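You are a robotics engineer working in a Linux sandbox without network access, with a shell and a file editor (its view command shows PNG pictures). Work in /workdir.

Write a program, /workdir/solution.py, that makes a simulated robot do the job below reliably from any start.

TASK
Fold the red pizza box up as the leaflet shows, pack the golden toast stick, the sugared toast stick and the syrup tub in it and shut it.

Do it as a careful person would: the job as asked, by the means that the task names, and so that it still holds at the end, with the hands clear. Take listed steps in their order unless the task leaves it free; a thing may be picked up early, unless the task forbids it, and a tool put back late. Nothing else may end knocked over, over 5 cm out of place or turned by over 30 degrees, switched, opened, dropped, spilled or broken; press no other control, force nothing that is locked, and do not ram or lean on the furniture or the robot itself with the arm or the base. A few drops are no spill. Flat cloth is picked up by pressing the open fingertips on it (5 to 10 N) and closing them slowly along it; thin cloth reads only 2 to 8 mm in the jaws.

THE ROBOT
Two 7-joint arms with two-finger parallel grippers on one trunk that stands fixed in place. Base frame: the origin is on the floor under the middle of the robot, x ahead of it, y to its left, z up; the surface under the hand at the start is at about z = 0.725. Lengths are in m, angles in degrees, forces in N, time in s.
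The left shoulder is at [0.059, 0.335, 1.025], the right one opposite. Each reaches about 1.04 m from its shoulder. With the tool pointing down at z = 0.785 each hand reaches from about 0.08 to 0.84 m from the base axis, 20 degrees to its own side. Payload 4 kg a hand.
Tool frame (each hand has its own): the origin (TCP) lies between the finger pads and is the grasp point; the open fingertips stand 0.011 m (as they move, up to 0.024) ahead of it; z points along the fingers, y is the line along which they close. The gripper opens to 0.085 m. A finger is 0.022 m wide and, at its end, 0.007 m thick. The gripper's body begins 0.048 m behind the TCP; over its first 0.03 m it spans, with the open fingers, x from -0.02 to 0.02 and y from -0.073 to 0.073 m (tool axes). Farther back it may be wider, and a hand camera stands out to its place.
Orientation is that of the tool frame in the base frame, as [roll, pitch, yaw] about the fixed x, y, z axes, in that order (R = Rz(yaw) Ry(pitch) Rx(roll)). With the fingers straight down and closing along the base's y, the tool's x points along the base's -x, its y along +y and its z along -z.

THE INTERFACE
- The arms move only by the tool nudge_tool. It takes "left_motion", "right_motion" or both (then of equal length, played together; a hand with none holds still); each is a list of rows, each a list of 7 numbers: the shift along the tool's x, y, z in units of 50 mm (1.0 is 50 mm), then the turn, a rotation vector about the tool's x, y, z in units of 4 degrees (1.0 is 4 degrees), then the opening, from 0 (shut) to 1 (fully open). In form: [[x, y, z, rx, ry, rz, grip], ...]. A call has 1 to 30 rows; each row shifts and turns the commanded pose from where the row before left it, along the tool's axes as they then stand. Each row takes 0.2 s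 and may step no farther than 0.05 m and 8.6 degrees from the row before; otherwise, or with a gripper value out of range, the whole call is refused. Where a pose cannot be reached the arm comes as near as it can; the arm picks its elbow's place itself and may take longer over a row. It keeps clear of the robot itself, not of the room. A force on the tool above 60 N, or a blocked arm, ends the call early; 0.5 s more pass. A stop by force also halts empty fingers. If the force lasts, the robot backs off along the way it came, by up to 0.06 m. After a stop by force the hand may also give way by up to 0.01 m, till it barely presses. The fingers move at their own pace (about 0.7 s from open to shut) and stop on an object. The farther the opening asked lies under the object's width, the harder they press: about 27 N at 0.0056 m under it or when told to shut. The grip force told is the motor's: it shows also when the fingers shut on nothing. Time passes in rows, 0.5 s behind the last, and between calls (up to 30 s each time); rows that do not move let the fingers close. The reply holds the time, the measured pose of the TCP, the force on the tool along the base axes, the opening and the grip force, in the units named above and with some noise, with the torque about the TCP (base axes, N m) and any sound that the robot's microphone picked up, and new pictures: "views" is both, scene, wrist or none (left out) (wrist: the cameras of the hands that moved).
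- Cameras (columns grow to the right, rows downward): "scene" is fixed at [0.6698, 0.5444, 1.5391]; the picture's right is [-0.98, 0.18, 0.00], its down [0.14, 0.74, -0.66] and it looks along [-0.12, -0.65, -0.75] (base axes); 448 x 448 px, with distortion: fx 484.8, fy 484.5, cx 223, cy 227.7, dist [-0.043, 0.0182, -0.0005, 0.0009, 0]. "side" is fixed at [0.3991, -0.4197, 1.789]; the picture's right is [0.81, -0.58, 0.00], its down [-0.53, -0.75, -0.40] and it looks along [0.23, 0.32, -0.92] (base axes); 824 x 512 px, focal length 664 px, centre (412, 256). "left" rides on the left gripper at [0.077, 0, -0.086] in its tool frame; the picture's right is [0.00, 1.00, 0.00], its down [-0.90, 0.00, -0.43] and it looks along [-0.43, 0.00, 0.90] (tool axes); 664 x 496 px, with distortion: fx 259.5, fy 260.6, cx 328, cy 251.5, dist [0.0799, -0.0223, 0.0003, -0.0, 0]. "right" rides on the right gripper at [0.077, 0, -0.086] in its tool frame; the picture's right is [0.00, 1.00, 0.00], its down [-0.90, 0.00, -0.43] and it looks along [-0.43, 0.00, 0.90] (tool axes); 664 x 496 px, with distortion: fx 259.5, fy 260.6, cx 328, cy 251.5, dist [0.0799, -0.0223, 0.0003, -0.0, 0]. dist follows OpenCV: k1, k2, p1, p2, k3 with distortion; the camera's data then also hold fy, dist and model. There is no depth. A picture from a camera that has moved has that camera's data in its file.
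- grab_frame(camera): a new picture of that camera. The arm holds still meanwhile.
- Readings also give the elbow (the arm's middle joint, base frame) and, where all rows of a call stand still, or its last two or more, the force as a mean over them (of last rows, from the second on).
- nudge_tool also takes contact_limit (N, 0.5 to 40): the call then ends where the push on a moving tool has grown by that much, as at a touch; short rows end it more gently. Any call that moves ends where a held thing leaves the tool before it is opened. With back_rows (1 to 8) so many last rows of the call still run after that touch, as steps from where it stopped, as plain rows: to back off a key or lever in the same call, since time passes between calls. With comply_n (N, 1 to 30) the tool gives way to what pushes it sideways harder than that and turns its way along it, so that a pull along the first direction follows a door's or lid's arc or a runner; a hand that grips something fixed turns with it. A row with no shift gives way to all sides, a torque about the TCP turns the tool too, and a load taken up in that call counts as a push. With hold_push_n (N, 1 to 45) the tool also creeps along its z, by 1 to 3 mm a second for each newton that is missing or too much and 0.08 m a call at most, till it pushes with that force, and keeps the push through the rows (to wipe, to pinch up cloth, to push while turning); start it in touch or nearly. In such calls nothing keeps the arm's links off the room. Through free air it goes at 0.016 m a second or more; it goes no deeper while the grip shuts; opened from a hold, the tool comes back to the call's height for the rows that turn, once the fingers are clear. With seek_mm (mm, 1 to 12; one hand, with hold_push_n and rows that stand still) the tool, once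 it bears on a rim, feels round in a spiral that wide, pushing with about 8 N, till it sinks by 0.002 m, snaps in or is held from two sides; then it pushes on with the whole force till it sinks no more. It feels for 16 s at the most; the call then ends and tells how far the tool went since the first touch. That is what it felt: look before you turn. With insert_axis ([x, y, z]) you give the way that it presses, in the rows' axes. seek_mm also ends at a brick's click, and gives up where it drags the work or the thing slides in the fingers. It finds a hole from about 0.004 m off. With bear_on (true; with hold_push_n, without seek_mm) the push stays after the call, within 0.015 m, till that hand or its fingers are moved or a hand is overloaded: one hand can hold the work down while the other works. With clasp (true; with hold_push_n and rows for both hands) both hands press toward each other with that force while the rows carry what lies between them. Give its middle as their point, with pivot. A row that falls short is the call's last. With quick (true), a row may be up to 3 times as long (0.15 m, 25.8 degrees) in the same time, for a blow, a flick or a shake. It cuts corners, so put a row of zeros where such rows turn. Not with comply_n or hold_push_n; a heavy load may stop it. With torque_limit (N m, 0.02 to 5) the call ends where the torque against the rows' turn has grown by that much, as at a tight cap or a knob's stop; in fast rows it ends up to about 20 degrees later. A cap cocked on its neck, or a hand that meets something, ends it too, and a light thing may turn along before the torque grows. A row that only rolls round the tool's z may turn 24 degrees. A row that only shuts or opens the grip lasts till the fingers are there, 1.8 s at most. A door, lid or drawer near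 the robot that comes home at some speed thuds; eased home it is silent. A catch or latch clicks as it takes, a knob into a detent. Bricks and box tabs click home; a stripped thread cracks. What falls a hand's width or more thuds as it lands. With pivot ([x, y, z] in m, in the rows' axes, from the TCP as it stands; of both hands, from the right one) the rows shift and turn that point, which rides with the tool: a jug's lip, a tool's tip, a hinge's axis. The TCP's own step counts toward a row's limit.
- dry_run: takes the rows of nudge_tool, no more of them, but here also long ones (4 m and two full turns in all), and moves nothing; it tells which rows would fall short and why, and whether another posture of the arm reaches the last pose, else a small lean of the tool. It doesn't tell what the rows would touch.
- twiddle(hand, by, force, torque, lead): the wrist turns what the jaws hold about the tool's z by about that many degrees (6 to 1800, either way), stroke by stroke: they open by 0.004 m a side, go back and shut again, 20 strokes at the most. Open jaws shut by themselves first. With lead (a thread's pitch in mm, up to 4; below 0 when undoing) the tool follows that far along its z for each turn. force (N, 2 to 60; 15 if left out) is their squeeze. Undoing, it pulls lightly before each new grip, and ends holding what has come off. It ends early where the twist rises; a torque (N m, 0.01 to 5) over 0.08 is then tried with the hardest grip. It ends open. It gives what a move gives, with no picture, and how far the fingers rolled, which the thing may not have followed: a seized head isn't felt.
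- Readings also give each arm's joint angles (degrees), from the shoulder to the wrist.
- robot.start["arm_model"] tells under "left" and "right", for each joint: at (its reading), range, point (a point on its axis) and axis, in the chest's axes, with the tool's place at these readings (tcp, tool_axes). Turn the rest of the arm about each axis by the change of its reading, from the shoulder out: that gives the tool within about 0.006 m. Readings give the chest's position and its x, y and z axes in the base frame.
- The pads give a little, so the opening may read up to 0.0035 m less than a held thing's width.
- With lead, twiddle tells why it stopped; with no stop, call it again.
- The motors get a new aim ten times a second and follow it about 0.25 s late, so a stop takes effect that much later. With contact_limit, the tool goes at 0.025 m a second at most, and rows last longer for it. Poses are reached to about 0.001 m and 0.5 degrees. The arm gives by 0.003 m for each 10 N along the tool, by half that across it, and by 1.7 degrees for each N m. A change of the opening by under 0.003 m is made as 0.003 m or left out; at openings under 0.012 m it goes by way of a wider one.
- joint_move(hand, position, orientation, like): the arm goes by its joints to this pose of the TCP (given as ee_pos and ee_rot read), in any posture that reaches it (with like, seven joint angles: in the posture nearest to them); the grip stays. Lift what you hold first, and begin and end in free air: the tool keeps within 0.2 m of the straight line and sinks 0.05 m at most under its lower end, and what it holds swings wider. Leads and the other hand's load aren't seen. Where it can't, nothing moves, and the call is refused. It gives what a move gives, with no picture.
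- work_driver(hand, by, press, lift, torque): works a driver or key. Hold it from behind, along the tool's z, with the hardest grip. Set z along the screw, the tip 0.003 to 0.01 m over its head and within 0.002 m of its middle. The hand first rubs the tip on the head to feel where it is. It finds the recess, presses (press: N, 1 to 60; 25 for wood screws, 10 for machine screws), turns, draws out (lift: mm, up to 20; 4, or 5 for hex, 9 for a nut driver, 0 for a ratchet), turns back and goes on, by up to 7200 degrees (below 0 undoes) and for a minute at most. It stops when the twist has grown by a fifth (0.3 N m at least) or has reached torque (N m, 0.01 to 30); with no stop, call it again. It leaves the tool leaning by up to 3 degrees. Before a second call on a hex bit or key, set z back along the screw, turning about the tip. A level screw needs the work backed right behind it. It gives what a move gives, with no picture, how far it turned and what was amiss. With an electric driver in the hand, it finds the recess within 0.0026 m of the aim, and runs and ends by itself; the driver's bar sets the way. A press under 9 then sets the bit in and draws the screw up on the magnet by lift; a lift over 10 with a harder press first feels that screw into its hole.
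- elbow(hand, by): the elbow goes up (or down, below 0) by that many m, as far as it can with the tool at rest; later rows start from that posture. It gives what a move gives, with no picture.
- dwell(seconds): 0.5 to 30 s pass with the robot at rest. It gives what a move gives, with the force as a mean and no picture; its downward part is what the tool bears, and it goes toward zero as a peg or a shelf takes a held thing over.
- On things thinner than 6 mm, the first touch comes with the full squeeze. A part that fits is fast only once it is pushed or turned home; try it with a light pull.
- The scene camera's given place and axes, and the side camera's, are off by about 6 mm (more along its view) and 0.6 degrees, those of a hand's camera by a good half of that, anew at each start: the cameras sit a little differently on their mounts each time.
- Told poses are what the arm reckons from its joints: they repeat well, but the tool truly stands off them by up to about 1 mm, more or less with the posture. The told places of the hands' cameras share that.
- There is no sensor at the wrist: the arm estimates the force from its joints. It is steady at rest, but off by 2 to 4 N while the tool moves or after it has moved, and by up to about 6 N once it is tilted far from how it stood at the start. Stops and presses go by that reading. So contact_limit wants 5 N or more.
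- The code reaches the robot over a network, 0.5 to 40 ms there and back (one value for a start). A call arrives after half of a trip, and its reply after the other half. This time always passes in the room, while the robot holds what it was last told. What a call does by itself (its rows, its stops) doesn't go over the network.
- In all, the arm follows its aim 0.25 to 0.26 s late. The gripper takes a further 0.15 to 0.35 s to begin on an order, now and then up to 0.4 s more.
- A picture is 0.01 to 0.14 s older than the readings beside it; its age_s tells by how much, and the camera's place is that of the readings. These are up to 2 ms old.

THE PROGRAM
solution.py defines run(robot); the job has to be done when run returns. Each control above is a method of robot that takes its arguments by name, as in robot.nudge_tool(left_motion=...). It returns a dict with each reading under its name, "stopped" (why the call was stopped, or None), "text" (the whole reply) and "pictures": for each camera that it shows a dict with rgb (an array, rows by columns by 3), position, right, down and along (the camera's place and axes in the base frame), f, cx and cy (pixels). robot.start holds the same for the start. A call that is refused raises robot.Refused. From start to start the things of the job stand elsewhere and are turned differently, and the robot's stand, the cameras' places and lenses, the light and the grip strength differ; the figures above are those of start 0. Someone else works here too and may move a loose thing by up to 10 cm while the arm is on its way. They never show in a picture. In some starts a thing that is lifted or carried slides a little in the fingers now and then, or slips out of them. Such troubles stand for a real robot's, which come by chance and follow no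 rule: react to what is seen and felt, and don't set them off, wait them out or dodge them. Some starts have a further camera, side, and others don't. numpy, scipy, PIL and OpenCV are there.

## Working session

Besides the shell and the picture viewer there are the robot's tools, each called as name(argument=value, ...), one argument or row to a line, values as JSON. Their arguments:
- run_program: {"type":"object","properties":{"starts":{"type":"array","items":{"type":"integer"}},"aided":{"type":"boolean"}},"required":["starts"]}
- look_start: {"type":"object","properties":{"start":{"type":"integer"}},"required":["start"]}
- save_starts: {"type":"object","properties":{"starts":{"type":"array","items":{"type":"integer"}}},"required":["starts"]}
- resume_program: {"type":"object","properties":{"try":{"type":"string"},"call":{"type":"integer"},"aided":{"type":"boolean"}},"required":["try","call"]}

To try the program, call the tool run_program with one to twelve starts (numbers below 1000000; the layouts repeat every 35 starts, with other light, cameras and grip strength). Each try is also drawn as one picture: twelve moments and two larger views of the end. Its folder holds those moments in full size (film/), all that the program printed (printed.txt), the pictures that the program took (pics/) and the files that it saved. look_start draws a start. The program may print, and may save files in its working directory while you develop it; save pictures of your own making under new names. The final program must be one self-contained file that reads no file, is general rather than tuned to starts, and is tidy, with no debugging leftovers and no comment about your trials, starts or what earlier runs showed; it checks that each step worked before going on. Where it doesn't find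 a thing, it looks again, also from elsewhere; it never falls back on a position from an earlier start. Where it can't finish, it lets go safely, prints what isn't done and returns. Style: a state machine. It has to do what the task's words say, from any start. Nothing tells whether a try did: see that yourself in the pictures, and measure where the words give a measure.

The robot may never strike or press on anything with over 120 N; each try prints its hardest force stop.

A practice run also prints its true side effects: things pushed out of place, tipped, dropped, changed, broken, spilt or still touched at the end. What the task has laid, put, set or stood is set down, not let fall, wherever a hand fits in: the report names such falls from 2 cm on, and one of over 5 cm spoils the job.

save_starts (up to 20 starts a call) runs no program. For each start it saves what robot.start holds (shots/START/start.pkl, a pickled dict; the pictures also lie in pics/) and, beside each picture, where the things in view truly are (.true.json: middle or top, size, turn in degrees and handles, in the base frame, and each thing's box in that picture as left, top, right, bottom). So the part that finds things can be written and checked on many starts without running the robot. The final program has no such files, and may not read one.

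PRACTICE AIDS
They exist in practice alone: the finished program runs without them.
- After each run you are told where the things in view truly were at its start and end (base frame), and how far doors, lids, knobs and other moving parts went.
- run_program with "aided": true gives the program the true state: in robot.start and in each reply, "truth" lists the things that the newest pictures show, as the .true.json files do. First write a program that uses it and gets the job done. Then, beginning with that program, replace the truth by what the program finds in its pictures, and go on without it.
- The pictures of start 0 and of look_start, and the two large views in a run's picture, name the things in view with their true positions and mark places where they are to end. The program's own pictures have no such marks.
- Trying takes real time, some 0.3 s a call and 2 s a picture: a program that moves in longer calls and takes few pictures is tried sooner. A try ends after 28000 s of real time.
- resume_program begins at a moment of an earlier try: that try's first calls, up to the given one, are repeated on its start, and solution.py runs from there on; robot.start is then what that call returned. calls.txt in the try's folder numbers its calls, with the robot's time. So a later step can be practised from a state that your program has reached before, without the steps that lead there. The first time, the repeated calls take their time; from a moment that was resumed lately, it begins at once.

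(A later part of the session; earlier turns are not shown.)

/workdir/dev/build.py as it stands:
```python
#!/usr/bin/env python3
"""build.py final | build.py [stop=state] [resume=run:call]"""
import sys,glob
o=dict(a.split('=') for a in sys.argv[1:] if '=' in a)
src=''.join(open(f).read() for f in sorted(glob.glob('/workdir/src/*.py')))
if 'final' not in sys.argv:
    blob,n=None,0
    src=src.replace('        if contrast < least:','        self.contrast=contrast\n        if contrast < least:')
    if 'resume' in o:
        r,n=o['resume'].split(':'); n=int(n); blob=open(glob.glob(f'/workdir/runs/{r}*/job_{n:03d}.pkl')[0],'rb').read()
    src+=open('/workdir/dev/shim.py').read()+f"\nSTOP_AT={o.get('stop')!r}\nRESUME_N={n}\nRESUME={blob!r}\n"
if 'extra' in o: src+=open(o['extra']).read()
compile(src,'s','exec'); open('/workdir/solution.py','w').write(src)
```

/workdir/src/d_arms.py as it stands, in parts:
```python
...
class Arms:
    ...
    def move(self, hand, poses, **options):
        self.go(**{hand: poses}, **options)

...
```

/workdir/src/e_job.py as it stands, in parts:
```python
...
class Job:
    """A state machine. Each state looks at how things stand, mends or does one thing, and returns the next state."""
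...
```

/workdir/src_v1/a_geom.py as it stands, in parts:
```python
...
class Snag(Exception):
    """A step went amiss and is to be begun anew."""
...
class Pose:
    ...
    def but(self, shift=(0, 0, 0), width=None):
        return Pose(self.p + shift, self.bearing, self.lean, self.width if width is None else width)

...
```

run_program(
  starts=[108,237,291,222,267,228],
  aided=true,
)

```text
start 108: the program ran to its end; ended at 745 s after 395 calls; force stops 0; side effects: none; picture: runs/078_start108/film.png
truly, at the start (base frame, m): red pizza box middle [0.534, -0.013, 0.726], turned 68.0 degrees; golden toast stick middle [0.702, 0.221, 0.743], turned 107.0 degrees; red pizza box inside top [0.533, -0.013, 0.728], turned 68.0 degrees; sugared toast stick middle [0.644, 0.208, 0.743], turned 98.0 degrees; syrup tub middle [0.58, 0.194, 0.747], turned 103.0 degrees; purple straw middle [0.62, 0.35, 0.8], turned 0.0 degrees; red pizza box left side middle [0.497, -0.108, 0.726], turned to -0.0 degrees (shut 90.0, open 0.0); yellow straw middle [0.67, 0.35, 0.8], turned 0.0 degrees; red pizza box left front ear middle [0.597, -0.148, 0.726], turned to -0.0 degrees (shut 90.0, open 0.0); green straw middle [0.72, 0.35, 0.8], turned 0.0 degrees; red pizza box left back ear middle [0.397, -0.069, 0.726], turned to 0.0 degrees (shut 90.0, open 0.0); red pizza box front wall middle [0.634, -0.053, 0.726], turned to -0.0 degrees (shut 90.0, open 0.0); purple straw cap middle [0.605, 0.42, 0.735], turned -90.0 degrees; red pizza box wall top middle [0.661, -0.063, 0.726], turned to -0.0 degrees (shut 90.0, open 0.0); straw holder middle [0.67, 0.35, 0.741], turned 0.0 degrees; red pizza box inner wall middle [0.687, -0.074, 0.726], turned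 to -0.0 degrees (shut 90.0, open 0.0)
truly, at the end (base frame, m): red pizza box middle [0.512, -0.063, 0.726], turned 179.0 degrees; golden toast stick middle [0.561, -0.067, 0.738], turned 88.0 degrees; red pizza box inside top [0.512, -0.064, 0.728], turned 179.0 degrees; sugared toast stick middle [0.517, -0.062, 0.738], turned 89.0 degrees; syrup tub middle [0.475, -0.062, 0.742], turned -169.0 degrees; red pizza box lid middle [0.512, -0.069, 0.778], turned to 91.6 degrees (shut 90.0, open 0.0); red pizza box right lid wing middle [0.442, -0.064, 0.758], turned to 96.9 degrees (shut 90.0, open 0.0); red pizza box wall top middle [0.514, 0.016, 0.778], turned to 87.1 degrees (shut 90.0, open 0.0); red pizza box right side middle [0.435, -0.061, 0.752], turned to 89.2 degrees (shut 90.0, open 0.0); red pizza box right back ear middle [0.462, -0.14, 0.752], turned to 89.5 degrees (shut 90.0, open 0.0); red pizza box lid flap middle [0.514, 0.008, 0.757], turned to 88.2 degrees (shut 90.0, open 0.0); red pizza box right front ear middle [0.466, 0.017, 0.752], turned to 89.6 degrees (shut 90.0, open 0.0); red pizza box back wall middle [0.51, -0.145, 0.752], turned to 88.3 degrees (shut 90.0, open 0.0); red pizza box inner wall middle [0.514, 0.012, 0.753], turned to 92.1 degrees (shut 90.0, open 0.0); red pizza box front wall middle [0.514, 0.019, 0.752], turned to 89.4 degrees (shut 90.0, open 0.0); red pizza box left lid wing middle [0.584, -0.068, 0.758], turned to 90.6 degrees (shut 90.0, open 0.0)
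truly, parts that move: red pizza box left side turns from 90 (shut) to 0 (open) degrees: -0 at the start, -0 to 146 on the way, 89.4 at the end; red pizza box left front ear turns from 90 (shut) to 0 (open) degrees: -0 at the start, -27.1 to 152.1 on the way, 89.6 at the end; red pizza box left back ear turns from 90 (shut) to 0 (open) degrees: 0 at the start, -27.1 to 148.6 on the way, 89.5 at the end; red pizza box front wall turns from 90 (shut) to 0 (open) degrees: -0 at the start, -0.2 to 90.6 on the way, 89.4 at the end; red pizza box wall top turns from 90 (shut) to 0 (open) degrees: -0 at the start, -0 to 88.9 on the way, 87.1 at the end; red pizza box inner wall turns from 90 (shut) to 0 (open) degrees: -0 at the start, -0 to 123.2 on the way, 92.1 at the end; red pizza box right back ear turns from 90 (shut) to 0 (open) degrees: 0 at the start, -24.1 to 161.9 on the way, 89.5 at the end; red pizza box right lid wing turns from 90 (shut) to 0 (open) degrees: 0 at the start, 0 to 165.7 on the way, 96.9 at the end
DONE None

start 237: the program ran to its end; ended at 724 s after 388 calls; force stops 0; side effects: none; picture: runs/078_start237/film.png
truly, at the start (base frame, m): red pizza box middle [0.562, -0.105, 0.726], turned 77.0 degrees; golden toast stick middle [0.661, 0.204, 0.743], turned 109.0 degrees; red pizza box inside top [0.561, -0.105, 0.728], turned 77.0 degrees; sugared toast stick middle [0.603, 0.189, 0.743], turned 100.0 degrees; syrup tub middle [0.54, 0.172, 0.747], turned 105.0 degrees; purple straw middle [0.57, 0.35, 0.8], turned 0.0 degrees; yellow straw middle [0.62, 0.35, 0.8], turned 0.0 degrees; green straw middle [0.67, 0.35, 0.8], turned 0.0 degrees; red pizza box back wall middle [0.458, -0.081, 0.726], turned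 to -0.0 degrees (shut 90.0, open 0.0); red pizza box left back ear middle [0.436, -0.181, 0.726], turned to 0.0 degrees (shut 90.0, open 0.0); purple straw cap middle [0.555, 0.42, 0.735], turned -90.0 degrees; straw holder middle [0.62, 0.35, 0.741], turned 0.0 degrees; red pizza box lid middle [0.358, -0.059, 0.726], turned to 0.0 degrees (shut 90.0, open 0.0); red pizza box left lid wing middle [0.335, -0.148, 0.726], turned to 0.0 degrees (shut 90.0, open 0.0); red pizza box left side middle [0.54, -0.205, 0.726], turned to -0.0 degrees (shut 90.0, open 0.0); red pizza box right back ear middle [0.481, 0.018, 0.726], turned to 0.0 degrees (shut 90.0, open 0.0)
truly, at the end (base frame, m): red pizza box middle [0.512, -0.064, 0.726], turned 179.0 degrees; golden toast stick middle [0.561, -0.069, 0.738], turned 87.0 degrees; red pizza box inside top [0.512, -0.066, 0.728], turned 179.0 degrees; sugared toast stick middle [0.518, -0.064, 0.738], turned 89.0 degrees; syrup tub middle [0.476, -0.064, 0.742], turned -166.0 degrees; red pizza box lid middle [0.511, -0.071, 0.777], turned to 92.0 degrees (shut 90.0, open 0.0); red pizza box right lid wing middle [0.442, -0.066, 0.757], turned to 96.5 degrees (shut 90.0, open 0.0); red pizza box wall top middle [0.514, 0.014, 0.778], turned to 88.2 degrees (shut 90.0, open 0.0); red pizza box right side middle [0.435, -0.062, 0.752], turned to 89.3 degrees (shut 90.0, open 0.0); red pizza box right back ear middle [0.461, -0.142, 0.752], turned to 89.5 degrees (shut 90.0, open 0.0); purple straw middle [0.57, 0.35, 0.8], turned 0.0 degrees; red pizza box lid flap middle [0.513, 0.006, 0.755], turned to 88.0 degrees (shut 90.0, open 0.0); red pizza box back wall middle [0.51, -0.147, 0.752], turned to 88.6 degrees (shut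 90.0, open 0.0); red pizza box right front ear middle [0.466, 0.015, 0.752], turned to 89.6 degrees (shut 90.0, open 0.0); red pizza box inner wall middle [0.514, 0.01, 0.753], turned to 91.0 degrees (shut 90.0, open 0.0); red pizza box front wall middle [0.514, 0.017, 0.752], turned to 89.4 degrees (shut 90.0, open 0.0)
truly, parts that move: red pizza box back wall turns from 90 (shut) to 0 (open) degrees: -0 at the start, -1.5 to 90.6 on the way, 88.6 at the end; red pizza box left back ear turns from 90 (shut) to 0 (open) degrees: 0 at the start, -23.9 to 149 on the way, 89.5 at the end; red pizza box lid turns from 90 (shut) to 0 (open) degrees: 0 at the start, -1.3 to 92 on the way, 92 at the end; red pizza box left lid wing turns from 90 (shut) to 0 (open) degrees: 0 at the start, 0 to 165.9 on the way, 91.3 at the end; red pizza box left side turns from 90 (shut) to 0 (open) degrees: -0 at the start, -0 to 144.9 on the way, 89.4 at the end; red pizza box right back ear turns from 90 (shut) to 0 (open) degrees: 0 at the start, -22.3 to 160.5 on the way, 89.5 at the end; red pizza box right lid wing turns from 90 (shut) to 0 (open) degrees: 0 at the start, 0 to 165.1 on the way, 96.5 at the end; red pizza box left front ear turns from 90 (shut) to 0 (open) degrees: -0 at the start, -23.9 to 150.8 on the way, 89.6 at the end
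DONE None

start 291: the program ran to its end; ended at 712 s after 385 calls; force stops 0; side effects: none; picture: runs/078_start291/film.png
truly, at the start (base frame, m): red pizza box middle [0.562, -0.142, 0.726], turned 174.0 degrees; golden toast stick middle [0.657, 0.131, 0.743], turned 85.0 degrees; red pizza box inside top [0.562, -0.143, 0.728], turned 174.0 degrees; sugared toast stick middle [0.598, 0.14, 0.743], turned 76.0 degrees; syrup tub middle [0.533, 0.15, 0.747], turned 81.0 degrees; purple straw middle [0.62, 0.35, 0.8], turned 0.0 degrees; yellow straw middle [0.67, 0.35, 0.8], turned 0.0 degrees; green straw middle [0.72, 0.35, 0.8], turned 0.0 degrees; red pizza box right back ear middle [0.449, -0.237, 0.726], turned to 0.0 degrees (shut 90.0, open 0.0); red pizza box back wall middle [0.55, -0.248, 0.726], turned to -0.0 degrees (shut 90.0, open 0.0); straw holder middle [0.67, 0.35, 0.741], turned 0.0 degrees; serving slate middle [0.593, 0.141, 0.729], turned 81.0 degrees; red pizza box right side middle [0.46, -0.131, 0.726], turned to -0.0 degrees (shut 90.0, open 0.0); purple straw cap middle [0.605, 0.42, 0.735], turned -90.0 degrees; red pizza box right lid wing middle [0.448, -0.343, 0.726], turned to 0.0 degrees (shut 90.0, open 0.0); red pizza box lid middle [0.539, -0.35, 0.726], turned to 0.0 degrees (shut 90.0, open 0.0)
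truly, at the end (base frame, m): red pizza box middle [0.513, -0.065, 0.726], turned 179.0 degrees; golden toast stick middle [0.561, -0.068, 0.738], turned 88.0 degrees; red pizza box inside top [0.513, -0.066, 0.728], turned 179.0 degrees; sugared toast stick middle [0.517, -0.066, 0.738], turned 89.0 degrees; syrup tub middle [0.473, -0.066, 0.742], turned 169.0 degrees; red pizza box lid middle [0.513, -0.07, 0.777], turned to 91.2 degrees (shut 90.0, open 0.0); red pizza box right lid wing middle [0.443, -0.066, 0.758], turned to 96.8 degrees (shut 90.0, open 0.0); red pizza box wall top middle [0.514, 0.014, 0.778], turned to 87.6 degrees (shut 90.0, open 0.0); red pizza box right side middle [0.436, -0.063, 0.752], turned to 89.2 degrees (shut 90.0, open 0.0); red pizza box right back ear middle [0.463, -0.142, 0.752], turned to 90.6 degrees (shut 90.0, open 0.0); red pizza box lid flap middle [0.514, 0.006, 0.756], turned to 88.8 degrees (shut 90.0, open 0.0); red pizza box right front ear middle [0.467, 0.015, 0.752], turned to 89.6 degrees (shut 90.0, open 0.0); red pizza box back wall middle [0.511, -0.147, 0.752], turned to 89.1 degrees (shut 90.0, open 0.0); red pizza box inner wall middle [0.514, 0.01, 0.753], turned to 91.6 degrees (shut 90.0, open 0.0); red pizza box front wall middle [0.514, 0.017, 0.752], turned to 89.4 degrees (shut 90.0, open 0.0); red pizza box left lid wing middle [0.584, -0.069, 0.757], turned to 90.9 degrees (shut 90.0, open 0.0)
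truly, parts that move: red pizza box right back ear turns from 90 (shut) to 0 (open) degrees: 0 at the start, -23.9 to 160.7 on the way, 90.6 at the end; red pizza box back wall turns from 90 (shut) to 0 (open) degrees: -0 at the start, -1.5 to 90.6 on the way, 89.1 at the end; red pizza box right side turns from 90 (shut) to 0 (open) degrees: -0 at the start, -0 to 144.9 on the way, 89.2 at the end; red pizza box right lid wing turns from 90 (shut) to 0 (open) degrees: 0 at the start, 0 to 165.5 on the way, 96.8 at the end; red pizza box lid turns from 90 (shut) to 0 (open) degrees: 0 at the start, -0.7 to 91.2 on the way, 91.2 at the end; red pizza box left back ear turns from 90 (shut) to 0 (open) degrees: 0 at the start, -13.6 to 150.6 on the way, 89.5 at the end; red pizza box left side turns from 90 (shut) to 0 (open) degrees: -0 at the start, -0 to 141.2 on the way, 89.2 at the end; red pizza box right front ear turns from 90 (shut) to 0 (open) degrees: -0 at the start, -24 to 153.2 on the way, 89.6 at the end
DONE None

start 222: the program ran to its end; ended at 729 s after 390 calls; force stops 0; side effects: none; picture: runs/078_start222/film.png
truly, at the start (base frame, m): red pizza box middle [0.618, -0.195, 0.726], turned 155.0 degrees; golden toast stick middle [0.516, 0.18, 0.743], turned -118.0 degrees; red pizza box inside top [0.617, -0.197, 0.728], turned 155.0 degrees; sugared toast stick middle [0.567, 0.148, 0.743], turned -127.0 degrees; syrup tub middle [0.621, 0.113, 0.747], turned -122.0 degrees; red pizza box right side middle [0.525, -0.153, 0.726], turned to -0.0 degrees (shut 90.0, open 0.0); purple straw middle [0.62, 0.3, 0.8], turned 0.0 degrees; red pizza box right back ear middle [0.481, -0.25, 0.726], turned to 0.0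 degrees (shut 90.0, open 0.0); yellow straw middle [0.67, 0.3, 0.8], turned 0.0 degrees; serving slate middle [0.571, 0.145, 0.729], turned -122.0 degrees; red pizza box back wall middle [0.573, -0.293, 0.726], turned to -0.0 degrees (shut 90.0, open 0.0); red pizza box right front ear middle [0.57, -0.055, 0.726], turned to -0.0 degrees (shut 90.0, open 0.0); red pizza box front wall middle [0.662, -0.098, 0.726], turned to -0.0 degrees (shut 90.0, open 0.0); red pizza box right lid wing middle [0.446, -0.351, 0.726], turned to 0.0 degrees (shut 90.0, open 0.0); green straw middle [0.72, 0.3, 0.8], turned 0.0 degrees; red pizza box wall top middle [0.674, -0.072, 0.726], turned to -0.0 degrees (shut 90.0, open 0.0)
truly, at the end (base frame, m): red pizza box middle [0.511, -0.062, 0.726], turned 179.0 degrees; golden toast stick middle [0.56, -0.065, 0.738], turned -92.0 degrees; red pizza box inside top [0.511, -0.064, 0.728], turned 179.0 degrees; sugared toast stick middle [0.517, -0.062, 0.738], turned -91.0 degrees; syrup tub middle [0.474, -0.063, 0.742], turned -35.0 degrees; red pizza box lid middle [0.511, -0.069, 0.777], turned to 92.0 degrees (shut 90.0, open 0.0); red pizza box right lid wing middle [0.441, -0.065, 0.758], turned to 95.6 degrees (shut 90.0, open 0.0); red pizza box wall top middle [0.513, 0.016, 0.778], turned to 88.2 degrees (shut 90.0, open 0.0); red pizza box right side middle [0.435, -0.061, 0.752], turned to 89.2 degrees (shut 90.0, open 0.0); red pizza box right back ear middle [0.462, -0.14, 0.752], turned to 89.7 degrees (shut 90.0, open 0.0); red pizza box lid flap middle [0.512, 0.008, 0.756], turned to 87.8 degrees (shut 90.0, open 0.0); red pizza box right front ear middle [0.465, 0.017, 0.752], turned to 89.6 degrees (shut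 90.0, open 0.0); red pizza box back wall middle [0.51, -0.145, 0.752], turned to 88.0 degrees (shut 90.0, open 0.0); red pizza box inner wall middle [0.512, 0.012, 0.753], turned to 91.0 degrees (shut 90.0, open 0.0); red pizza box front wall middle [0.513, 0.019, 0.752], turned to 89.4 degrees (shut 90.0, open 0.0); red pizza box left lid wing middle [0.583, -0.067, 0.758], turned to 91.3 degrees (shut 90.0, open 0.0)
truly, parts that move: red pizza box right side turns from 90 (shut) to 0 (open) degrees: -0 at the start, -0 to 144.6 on the way, 89.2 at the end; red pizza box right back ear turns from 90 (shut) to 0 (open) degrees: 0 at the start, -23.2 to 160.6 on the way, 89.7 at the end; red pizza box back wall turns from 90 (shut) to 0 (open) degrees: -0 at the start, -1.4 to 90.5 on the way, 88 at the end; red pizza box right front ear turns from 90 (shut) to 0 (open) degrees: -0 at the start, -23.2 to 156.5 on the way, 89.6 at the end; red pizza box front wall turns from 90 (shut) to 0 (open) degrees: -0 at the start, -0.2 to 90.8 on the way, 89.4 at the end; red pizza box right lid wing turns from 90 (shut) to 0 (open) degrees: 0 at the start, 0 to 163.5 on the way, 95.6 at the end; red pizza box wall top turns from 90 (shut) to 0 (open) degrees: -0 at the start, -0 to 90 on the way, 88.2 at the end; red pizza box lid turns from 90 (shut) to 0 (open) degrees: 0 at the start, -0.6 to 92 on the way, 92 at the end
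DONE None

start 267: the program ran to its end; ended at 723 s after 389 calls; force stops 0; side effects: none; picture: runs/078_start267/film.png
truly, at the start (base frame, m): red pizza box middle [0.661, -0.177, 0.726], turned 158.0 degrees; golden toast stick middle [0.487, 0.059, 0.743], turned 40.0 degrees; red pizza box inside top [0.661, -0.178, 0.728], turned 158.0 degrees; sugared toast stick middle [0.451, 0.107, 0.743], turned 31.0 degrees; syrup tub middle [0.413, 0.159, 0.747], turned 36.0 degrees; serving slate middle [0.448, 0.111, 0.729], turned 36.0 degrees; red pizza box right back ear middle [0.527, -0.238, 0.726], turned to 0.0 degrees (shut 90.0, open 0.0); purple straw middle [0.62, 0.35, 0.8], turned 0.0 degrees; red pizza box right side middle [0.566, -0.139, 0.726], turned to -0.0 degrees (shut 90.0, open 0.0); yellow straw middle [0.67, 0.35, 0.8], turned 0.0 degrees; red pizza box right lid wing middle [0.497, -0.34, 0.726], turned to 0.0 degrees (shut 90.0, open 0.0); red pizza box back wall middle [0.621, -0.276, 0.726], turned to -0.0 degrees (shut 90.0, open 0.0); red pizza box lid middle [0.583, -0.371, 0.726], turned to 0.0 degrees (shut 90.0, open 0.0); green straw middle [0.72, 0.35, 0.8], turned 0.0 degrees; red pizza box right front ear middle [0.607, -0.039, 0.726], turned to -0.0 degrees (shut 90.0, open 0.0); straw holder middle [0.67, 0.35, 0.741], turned 0.0 degrees
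truly, at the end (base frame, m): red pizza box middle [0.517, -0.125, 0.726], turned 178.0 degrees; golden toast stick middle [0.567, -0.129, 0.738], turned 87.0 degrees; red pizza box inside top [0.517, -0.126, 0.728], turned 178.0 degrees; sugared toast stick middle [0.523, -0.126, 0.738], turned 88.0 degrees; syrup tub middle [0.479, -0.125, 0.742], turned 124.0 degrees; red pizza box lid middle [0.516, -0.132, 0.778], turned to 92.2 degrees (shut 90.0, open 0.0); red pizza box right lid wing middle [0.447, -0.126, 0.758], turned to 96.5 degrees (shut 90.0, open 0.0); red pizza box wall top middle [0.519, -0.046, 0.778], turned to 88.3 degrees (shut 90.0, open 0.0); red pizza box right side middle [0.44, -0.122, 0.752], turned to 89.2 degrees (shut 90.0, open 0.0); serving slate middle [0.448, 0.111, 0.729], turned 36.0 degrees; red pizza box right back ear middle [0.466, -0.202, 0.752], turned to 89.4 degrees (shut 90.0, open 0.0); red pizza box lid flap middle [0.519, -0.054, 0.757], turned to 87.4 degrees (shut 90.0, open 0.0); red pizza box back wall middle [0.514, -0.207, 0.752], turned to 87.5 degrees (shut 90.0, open 0.0); red pizza box right front ear middle [0.471, -0.045, 0.752], turned to 89.6 degrees (shut 90.0, open 0.0); red pizza box inner wall middle [0.519, -0.05, 0.753], turned to 90.9 degrees (shut 90.0, open 0.0); red pizza box front wall middle [0.519, -0.043, 0.752], turned to 89.4 degrees (shut 90.0, open 0.0)
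truly, parts that move: red pizza box right back ear turns from 90 (shut) to 0 (open) degrees: 0 at the start, -24.7 to 158.8 on the way, 89.4 at the end; red pizza box right side turns from 90 (shut) to 0 (open) degrees: -0 at the start, -0 to 145.2 on the way, 89.2 at the end; red pizza box right lid wing turns from 90 (shut) to 0 (open) degrees: 0 at the start, 0 to 164.9 on the way, 96.5 at the end; red pizza box back wall turns from 90 (shut) to 0 (open) degrees: -0 at the start, -1.2 to 90.5 on the way, 87.5 at the end; red pizza box lid turns from 90 (shut) to 0 (open) degrees: 0 at the start, -0.8 to 92.2 on the way, 92.2 at the end; red pizza box right front ear turns from 90 (shut) to 0 (open) degrees: -0 at the start, -24.8 to 157.3 on the way, 89.6 at the end; red pizza box left side turns from 90 (shut) to 0 (open) degrees: -0 at the start, -0 to 141.8 on the way, 89.7 at the end; red pizza box left back ear turns from 90 (shut) to 0 (open) degrees: 0 at the start, -14.9 to 151.1 on the way, 89.4 at the end
DONE None

start 228: the program ran to its end; ended at 750 s after 408 calls; force stops 0; side effects: none; picture: runs/078_start228/film.png
truly, at the start (base frame, m): red pizza box middle [0.514, -0.193, 0.726], turned -152.0 degrees; golden toast stick middle [0.539, 0.106, 0.743], turned -84.0 degrees; red pizza box inside top [0.515, -0.195, 0.728], turned -152.0 degrees; sugared toast stick middle [0.599, 0.108, 0.743], turned -93.0 degrees; syrup tub middle [0.664, 0.111, 0.747], turned -88.0 degrees; purple straw middle [0.57, 0.25, 0.8], turned 0.0 degrees; yellow straw middle [0.62, 0.25, 0.8], turned 0.0 degrees; green straw middle [0.67, 0.25, 0.8], turned 0.0 degrees; straw holder middle [0.62, 0.25, 0.741], turned 0.0 degrees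; serving slate middle [0.604, 0.108, 0.729], turned -88.0 degrees; red pizza box right side middle [0.424, -0.242, 0.726], turned to -0.0 degrees (shut 90.0, open 0.0); purple straw cap middle [0.555, 0.32, 0.735], turned -90.0 degrees; red pizza box right back ear middle [0.475, -0.336, 0.726], turned to 0.0 degrees (shut 90.0, open 0.0); red pizza box back wall middle [0.565, -0.288, 0.726], turned to -0.0 degrees (shut 90.0, open 0.0); green straw cap middle [0.62, 0.32, 0.735], turned -90.0 degrees; red pizza box right front ear middle [0.373, -0.147, 0.726], turned to -0.0 degrees (shut 90.0, open 0.0)
truly, at the end (base frame, m): red pizza box middle [0.514, -0.083, 0.726], turned 179.0 degrees; golden toast stick middle [0.563, -0.086, 0.738], turned -92.0 degrees; red pizza box inside top [0.514, -0.085, 0.728], turned 179.0 degrees; sugared toast stick middle [0.52, -0.082, 0.738], turned -91.0 degrees; syrup tub middle [0.477, -0.082, 0.742], turned 2.0 degrees; red pizza box lid middle [0.514, -0.089, 0.777], turned to 90.7 degrees (shut 90.0, open 0.0); purple straw middle [0.57, 0.25, 0.8], turned 0.0 degrees; red pizza box right lid wing middle [0.445, -0.084, 0.758], turned to 96.7 degrees (shut 90.0, open 0.0); red pizza box wall top middle [0.516, -0.005, 0.778], turned to 89.3 degrees (shut 90.0, open 0.0); red pizza box right side middle [0.438, -0.082, 0.752], turned to 89.2 degrees (shut 90.0, open 0.0); red pizza box right back ear middle [0.465, -0.161, 0.752], turned to 89.6 degrees (shut 90.0, open 0.0); red pizza box lid flap middle [0.515, -0.012, 0.756], turned to 89.4 degrees (shut 90.0, open 0.0); red pizza box back wall middle [0.513, -0.165, 0.752], turned to 89.4 degrees (shut 90.0, open 0.0); red pizza box right front ear middle [0.468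, -0.004, 0.752], turned to 89.6 degrees (shut 90.0, open 0.0); yellow straw middle [0.62, 0.25, 0.8], turned 0.0 degrees; red pizza box inner wall middle [0.516, -0.009, 0.752], turned to 89.9 degrees (shut 90.0, open 0.0)
truly, parts that move: red pizza box right side turns from 90 (shut) to 0 (open) degrees: -0 at the start, -0 to 144.7 on the way, 89.2 at the end; red pizza box right back ear turns from 90 (shut) to 0 (open) degrees: 0 at the start, -23.4 to 158.9 on the way, 89.6 at the end; red pizza box back wall turns from 90 (shut) to 0 (open) degrees: -0 at the start, -1.4 to 90.5 on the way, 89.4 at the end; red pizza box right front ear turns from 90 (shut) to 0 (open) degrees: -0 at the start, -23.4 to 153.9 on the way, 89.6 at the end; red pizza box front wall turns from 90 (shut) to 0 (open) degrees: -0 at the start, -0.2 to 90.7 on the way, 89.4 at the end; red pizza box wall top turns from 90 (shut) to 0 (open) degrees: -0 at the start, -0 to 91 on the way, 89.3 at the end; red pizza box left side turns from 90 (shut) to 0 (open) degrees: -0 at the start, -0 to 142 on the way, 89.2 at the end; red pizza box left back ear turns from 90 (shut) to 0 (open) degrees: 0 at the start, -15.8 to 151.1 on the way, 89.6 at the end
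DONE None
```

```bash
cd /workdir && dev/s 073 | cut -c1-190
```

```text
(no output)
```

```bash
cd /workdir && dev/s 078 | cut -c1-170; for d in runs/078*; do grep -h -B1 SEE $d/log.txt | grep -A1 "carry<lay" | grep SEE | awk '{printf "%s%s ", $5,$6}'; grep -o "c=[0-9.]*" $d/log.txt | tr '\n' ' '; echo; done
```

```text
--- 078_start108
 surve@0 calib@9
     CAL [(205, 0), (194, 5), (227, 2), (229, 6)] [[-0.1, 1.2, 0.2, -0.0, 0.1, 0.1], [-1.9, 1.9, -1.2, 0.2, -0.1, -0.1]]
 sides@26
     SEE 42 right BAD (23, 161) at 517 -186 73.4 err -10.2 -26.6 11.4 0.4s
 sides@71 sides@107 ears@112 ears@128 ears@147 front@151 front@173
     SEE 181 left ok (234, 17) at 516 -140 182.3 err -1.4 5.0 -0.7 0.3s
 tray@197 lid@202 lid@237 lid@261 lid@286 back@291 back@306 pack@311 pack@331 pack@352 pack@372 shut@372 lid@387 shut@391
     DONE None
--- 078_start222
 surve@0 calib@9
     CAL [(243, 5), (215, 2), (232, 8), (196, 3)] [[0.2, 1.9, -2.1, 0.2, 0.4, -0.1], [-0.4, -1.5, 10.1, -0.2, 0.2, -0.1]]
 sides@26 sides@62 sides@98 ears@103 ears@119 ears@138 front@142 front@164 tray@190 lid@195 lid@230 lid@254 lid@280 back@285 back@300 pack@305 pack@326 pack@347 pack@367 
     DONE None
--- 078_start228
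 surve@0 calib@9
     CAL [(211, 1), (241, 2), (203, 0), (237, 3)] [[-1.1, 2.2, 2.7, -0.0, -0.1, -0.2], [-2.0, 0.3, 5.9, -0.1, -0.1, 0.2]]
 sides@26 sides@61 sides@96 ears@101 ears@117 ears@136 front@140 front@162 tray@186 lid@191 lid@226 lid@251 lid@276 back@281 back@296 pack@301 pack@323
     !! 332 ["stopped in row 10 (left hand): the force on the tool changed by as much as was asked
     SNAG pack: stopped in row 10 (left hand): the force on the tool changed by as much as was asked
 pack@338
     GAUGE False floor 8 err 0.0 0.3 0.1 z 18 tilt 0
 pack@365 pack@385 shut@385 lid@400 shut@404
     DONE None
--- 078_start237
 surve@0 calib@9
     CAL [(201, 1), (208, 1), (218, 4), (211, 2)] [[0.3, 0.7, -5.3, -0.0, -0.0, -0.4], [-0.9, 3.9, 1.1, -0.1, -0.1, 0.3]]
 sides@26 sides@60 sides@95 ears@100 ears@116 ears@135 front@139 front@162 tray@187 lid@192 lid@227 lid@251 lid@276 back@281
     ARM 295 160 [160, 190, 201] [ 281.9 104.2 1300.9] [ 402.5 30.1 1019.7] [ 329.9 -111.8 1263.9] [ 582.5 38.4 1154.7]
 back@296 pack@301 pack@321 pack@345 pack@365 shut@365 lid@380 shut@384
     DONE None
--- 078_start267
 surve@0 calib@9
     CAL [(263, 6), (219, 2), (264, 5), (179, 1)] [[0.5, -0.5, 2.4, 0.0, 0.6, -0.2], [-2.4, -6.1, -2.9, -0.3, 0.1, -0.1]]
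 sides@26 sides@62 sides@97 ears@102 ears@118 ears@137 front@141 front@162 tray@187 lid@192 lid@227 lid@252 lid@280 back@285 back@299 pack@304 pack@325 pack@346 pack@366 
     DONE None
--- 078_start291
 surve@0 calib@9
     CAL [(257, 3), (235, 2), (210, 2), (214, 2)] [[-2.1, 2.6, -1.3, 0.2, -0.1, 0.1], [-2.7, -2.5, -6.0, 0.5, 0.5, 0.3]]
 sides@26 sides@62 sides@97 ears@102 ears@118 ears@137 front@141 front@164 tray@188 lid@193 lid@227 lid@251 lid@276 back@281 back@296 pack@301 pack@321 pack@342 pack@362 
     SEE 385 right ok (222, 0) at 513 -64 179.1 err -0.2 0.8 0.1 BW=91(89) L=87(91) LF=69(89) 1.7s
     DONE None
(104,25) (99,21) (152,5) c=0.59 c=0.40 c=0.48 c=0.62 c=0.62 c=1.33 c=0.78 c=0.89 c=1.70 
(103,20) (102,15) (150,16) c=0.57 c=0.37 c=0.53 c=0.63 c=0.65 c=0.96 c=0.91 c=0.96 c=1.66 
(113,13) (116,15) (121,3) c=0.56 c=0.45 c=0.53 c=0.57 c=0.53 c=0.56 c=0.53 c=0.55 c=0.56 c=1.09 c=0.92 c=0.90 c=1.76 
(107,14) (115,13) (156,6) c=0.48 c=0.33 c=0.44 c=0.58 c=0.54 c=1.15 c=0.55 c=0.55 c=1.52 
(103,16) (122,16) (145,7) c=0.51 c=0.37 c=0.58 c=0.43 c=0.41 c=1.24 c=0.80 c=0.82 c=1.66 
(111,16) (102,14) (151,4) c=0.59 c=0.37 c=0.58 c=0.57 c=0.44 c=1.18 c=0.67 c=0.73 c=1.59 
```

```bash
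cd /workdir && grep -A3 '!! 332' runs/078_start228/log.txt | sed 's/  */ /g; s/||.*//' | cut -c1-200; cat > dev/x_back.py <<'E'

_look=Job.look; _N={'look':0,'carry':0}
def _look2(self,hand,folds=()):
    if self.held:
        _N['look']+=1
        if _N['look']==1: raise Snag('forced')
    return _look(self,hand,folds)
Job.look=_look2
_carry=Job.carry
def _carry2(self,poses,**k):
    if self.held.name.startswith('sug'):
        _N['carry']+=1
        if _N['carry']==1:   # open the jaws briefly at lift-off, then pretend that the grip is still asked for
            a=self.arms.aim['left']; self.arms.move('left',[a.but(width=36)]*4); self.arms.aim['left']=a
            real=self.arms.move; 
            def once(*x,**y): self.arms.move=real; raise Snag('the held thing left the tool (forced)')
            self.arms.move=once
    return _carry(self,poses,**k)
Job.carry=_carry2
E
python3 dev/build.py resume=078_start108:311 extra=dev/x_back.py stop=shut
```

```text
 !! 332 ["stopped in row 10 (left hand): the force on the tool changed by as much as was asked; the commanded pose now lies on the row's line, as far along as the tool got"]
 [332] 627s pick<pack l [ -83 -194 28] e[0 0 0] F[-2 1 2] w42/0 
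SNAG pack: stopped in row 10 (left hand): the force on the tool changed by as much as was asked; the commanded pose now lies on the row's line, as far along as the tool got
 [333] 628s release<let_go l [ -83 -194 28] e[0 0 0] F[-2 1 2] w42/0 | r [181 336 261] e[0 0 0] F[-2 -1 1] w0/19 
```

resume_program(
  try="078_start108",
  call=311,
  aided=true,
)

```text
start 108: the program ran to its end; ended at 778 s after 114 calls; force stops 0; side effects: none; picture: runs/079_start108/film.png
truly, at the start (base frame, m): red pizza box middle [0.534, -0.013, 0.726], turned 68.0 degrees; golden toast stick middle [0.702, 0.221, 0.743], turned 107.0 degrees; red pizza box inside top [0.533, -0.013, 0.728], turned 68.0 degrees; sugared toast stick middle [0.644, 0.208, 0.743], turned 98.0 degrees; syrup tub middle [0.58, 0.194, 0.747], turned 103.0 degrees; purple straw middle [0.62, 0.35, 0.8], turned 0.0 degrees; red pizza box left side middle [0.497, -0.108, 0.726], turned to -0.0 degrees (shut 90.0, open 0.0); yellow straw middle [0.67, 0.35, 0.8], turned 0.0 degrees; red pizza box left front ear middle [0.597, -0.148, 0.726], turned to -0.0 degrees (shut 90.0, open 0.0); green straw middle [0.72, 0.35, 0.8], turned 0.0 degrees; red pizza box left back ear middle [0.397, -0.069, 0.726], turned to 0.0 degrees (shut 90.0, open 0.0); red pizza box front wall middle [0.634, -0.053, 0.726], turned to -0.0 degrees (shut 90.0, open 0.0); purple straw cap middle [0.605, 0.42, 0.735], turned -90.0 degrees; red pizza box wall top middle [0.661, -0.063, 0.726], turned to -0.0 degrees (shut 90.0, open 0.0); straw holder middle [0.67, 0.35, 0.741], turned 0.0 degrees; red pizza box inner wall middle [0.687, -0.074, 0.726], turned to -0.0 degrees (shut 90.0, open 0.0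)
truly, at the end (base frame, m): red pizza box middle [0.512, -0.065, 0.726], turned 178.0 degrees; golden toast stick middle [0.559, -0.067, 0.738], turned 87.0 degrees; red pizza box inside top [0.512, -0.067, 0.728], turned 178.0 degrees; sugared toast stick middle [0.516, -0.064, 0.738], turned 89.0 degrees; syrup tub middle [0.474, -0.063, 0.742], turned -170.0 degrees; red pizza box wall top middle [0.514, 0.013, 0.778], turned to 87.3 degrees (shut 90.0, open 0.0); red pizza box inner wall middle [0.514, 0.01, 0.753], turned to 91.9 degrees (shut 90.0, open 0.0); red pizza box front wall middle [0.514, 0.017, 0.752], turned to 89.4 degrees (shut 90.0, open 0.0); red pizza box right front ear middle [0.466, 0.015, 0.752], turned to 89.6 degrees (shut 90.0, open 0.0); red pizza box left front ear middle [0.561, 0.012, 0.752], turned to 89.6 degrees (shut 90.0, open 0.0); red pizza box right side middle [0.435, -0.063, 0.752], turned to 89.1 degrees (shut 90.0, open 0.0); red pizza box left side middle [0.589, -0.067, 0.752], turned to 89.4 degrees (shut 90.0, open 0.0); red pizza box right back ear middle [0.461, -0.141, 0.752], turned to 92.8 degrees (shut 90.0, open 0.0); red pizza box left back ear middle [0.558, -0.147, 0.752], turned to 85.3 degrees (shut 90.0, open 0.0); red pizza box back wall middle [0.509, -0.167, 0.742], turned to 37.7 degrees (shut 90.0, open 0.0); red pizza box right lid wing middle [0.438, -0.235, 0.823], turned to 97.0 degrees (shut 90.0, open 0.0)
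truly, parts that move: red pizza box left side turns from 90 (shut) to 0 (open) degrees: -0 at the start, -0 to 146 on the way, 89.4 at the end; red pizza box left front ear turns from 90 (shut) to 0 (open) degrees: -0 at the start, -27.1 to 152.1 on the way, 89.6 at the end; red pizza box left back ear turns from 90 (shut) to 0 (open) degrees: 0 at the start, -27.1 to 148.6 on the way, 85.3 at the end; red pizza box front wall turns from 90 (shut) to 0 (open) degrees: -0 at the start, -0.2 to 90.6 on the way, 89.4 at the end; red pizza box wall top turns from 90 (shut) to 0 (open) degrees: -0 at the start, -0 to 88.9 on the way, 87.3 at the end; red pizza box inner wall turns from 90 (shut) to 0 (open) degrees: -0 at the start, -0 to 123.2 on the way, 91.9 at the end; red pizza box right back ear turns from 90 (shut) to 0 (open) degrees: 0 at the start, -24.1 to 161.9 on the way, 92.8 at the end; red pizza box right lid wing turns from 90 (shut) to 0 (open) degrees: 0 at the start, 0 to 165.7 on the way, 97 at the end
STOPPED AT shut
```

```bash
cd /workdir && d=$(ls -d runs/* | tail -1); echo $d; grep -v "rise<\|station<\|gauge<\|FOOD" $d/log.txt | sed 's/  */ /g; s/||.*//; s/| r.*//' | cut -c1-110 | head -70
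```

```text
runs/079_start108
== pack @ 311 t=606
 [316] 613s pick<pack l [-181 -294 73] e[-1 -0 -0] F[ 0 -1 0] w41/0 
 [319] 615s pick<pack l [-182 -295 42] e[-2 0 1] F[-1 -0 1] w41/0 
 [320] 618s pick<pack l [-180 -295 10] e[ 0 0 -1] F[ 0 -2 -0] w41/0 
 [321] 620s pick<pack l [-181 -295 11] e[-0 -0 -0] F[ 1 -2 -1] w26/3 
 [322] 622s carry<_carry2 l [-181 -295 48] e[-0 -0 -0] F[-0 -1 -0] w26/3 
 [323] 625s carry<_carry2 l [-30 1 71] e[-2 2 -1] F[ 0 1 -0] w26/3 
SNAG pack: forced
 [324] 631s put_back<let_go l [-180 -295 10] e[-0 -0 -1] F[ 1 -1 1] w41/0 
 [325] 632s release<let_go l [-180 -295 10] e[-0 -0 -1] F[ 1 -1 1] w41/0 
 [326] 634s release<let_go l [-180 -295 10] e[0 0 0] F[ 1 -1 1] w41/0 
 [327] 636s withdraw<let_go l [-180 -354 199] e[-1 1 -1] F[-1 0 -0] w41/0 
== pack @ 330 t=644
 GAUGE False floor 8 err -0.2 2.5 -0.3 z 18 tilt 0
 [341] 656s pick<pack l [-181 -293 73] e[-0 1 0] F[ 0 -1 0] w41/0 
 [344] 657s pick<pack l [-182 -295 42] e[-1 1 1] F[-0 -1 0] w41/0 
 [345] 661s pick<pack l [-181 -295 11] e[-0 1 -0] F[ 1 -2 0] w41/0 
 !! 346 ['stopped in row 8 (left hand): the held thing left the tool; the commanded pose is now the measured o
 [347] 664s pick<pack l [-180 -296 11] e[0 0 0] F[ 0 -1 1] w26/1 
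 !! 348 ['stopped in row 8 (left hand): the held thing left the tool; the commanded pose is now the measured o
 [349] 667s pick<pack l [-180 -296 11] e[ 0 -0 0] F[ 0 -1 1] w25/2 
 [350] 668s carry<_carry2 l [-180 -296 48] e[ 0 -0 -0] F[ 1 -1 -0] w25/3 
 [351] 672s carry<_carry2 l [-27 0 71] e[ 1 0 -1] F[ 1 0 -1] w25/3 
 SEE 353 left ok (106, 24) at 511 -63 178.4 err -0.8 2.3 0.4 0.5s
 [354] 676s carry<_carry2 l [-27 -1 7] e[ 1 -0 0] F[-1 -1 0] w25/3 
 [355] 678s lay<pack l [-27 -0 101] e[ 1 -0 1] F[-1 -1 -1] w34/0 
 SEE 359 left ok (148, 0) at 511 -63 178.3 err -0.6 2.1 0.3 0.3s
== pack @ 359 t=682
 [364] 688s pick<pack l [-124 -276 73] e[-0 0 -0] F[-0 -1 0] w41/0 
 [367] 690s pick<pack l [-124 -276 41] e[ 0 1 -0] F[-0 -2 -0] w41/0 
 [368] 693s pick<pack l [-124 -277 11] e[-0 -0 -0] F[-0 -0 1] w41/0 
 [369] 696s pick<pack l [-124 -277 11] e[-0 -0 0] F[-1 0 1] w26/4 
 [370] 697s _carry2<lay l [-124 -277 12] e[-0 -0 0] F[-1 0 1] w36/0 
 [371] 699s carry<_carry2 l [-124 -277 11] e[-0 -0 0] F[-1 0 1] w26/4 
SNAG pack: the held thing left the tool (forced)
 [372] 702s put_back<let_go l [-124 -276 10] e[-0 -0 -1] F[-1 0 1] w41/0 
 [373] 704s release<let_go l [-124 -276 11] e[0 0 0] F[-1 0 1] w41/0 
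 [374] 705s release<let_go l [-124 -276 11] e[0 0 0] F[-1 0 1] w41/0 
 [375] 708s withdraw<let_go l [-123 -336 199] e[ 0 0 -1] F[0 0 0] w41/0 
== pack @ 378 t=714
 GAUGE False floor 8 err -0.4 1.6 0.0 z 18 tilt 0
 [389] 726s pick<pack l [-124 -276 73] e[ 0 1 -0] F[-0 -0 0] w42/0 
 [392] 728s pick<pack l [-124 -276 41] e[ 0 1 -0] F[ 0 1 -0] w42/0 
 [393] 731s pick<pack l [-123 -275 11] e[1 1 0] F[ 0 -0 1] w42/0 
 [394] 733s pick<pack l [-124 -275 11] e[0 1 0] F[ 0 -0 0] w26/4 
 [395] 734s carry<_carry2 l [-124 -276 48] e[ 0 1 -0] F[-1 -0 -1] w26/4 
 [396] 737s carry<_carry2 l [15 0 71] e[ 1 1 -1] F[ 0 -1 -0] w26/4 
 SEE 398 left ok (101, 21) at 512 -63 178.4 err -0.2 2.3 0.4 0.5s
 [399] 741s carry<_carry2 l [15 0 6] e[ 0 0 -0] F[0 0 2] w26/4 
 [400] 742s carry<_carry2 l [-5 1 6] e[ 0 1 -1] F[ 0 -0 0] w26/4 
 [401] 745s lay<pack l [ -5 1 101] e[-0 1 1] F[-1 1 0] w33/0 
 SEE 405 left ok (148, 0) at 512 -63 178.3 err -0.0 2.1 0.3 0.3s
== pack @ 405 t=748
 [410] 754s pick<pack l [ -60 -261 73] e[ 0 -0 -0] F[-0 -1 -0] w60/0 
 [413] 756s pick<pack l [ -60 -259 42] e[0 1 1] F[-1 0 2] w60/0 
 [414] 759s pick<pack l [ -60 -260 11] e[-0 -0 0] F[0 0 1] w60/0 
 [415] 762s pick<pack l [ -60 -260 11] e[-0 -0 0] F[1 0 1] w45/18 
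 [416] 763s carry<_carry2 l [ -60 -260 49] e[-0 -0 1] F[-1 -0 0] w45/18 
 [417] 768s carry<_carry2 l [36 -0 72] e[-1 -0 -0] F[-0 -0 -1] w45/18 
 SEE 419 left ok (151, 9) at 511 -63 178.4 err -0.8 1.8 0.4 0.2s
 [420] 771s carry<_carry2 l [37 -0 10] e[-0 -0 4] F[ 2 -3 8] w45/18 
 [421] 773s lay<pack l [ 38 -1 100] e[ 1 -1 -0] F[0 0 1] w52/0 
 SEE 425 left ok (148, 0) at 512 -63 178.3 err -0.2 2.2 0.3 0.2s
== pack @ 425 t=778
== shut @ 425 t=778
STOPPED AT shut
```

```bash
cd /workdir && python3 dev/build.py final && wc -l solution.py && awk 'length>120' solution.py | wc -l && grep -n "truth\|open(\|pickle\|runs/" solution.py | head; python3 -m pyflakes solution.py 2>/dev/null | head
```

```text
1286 solution.py
0
```

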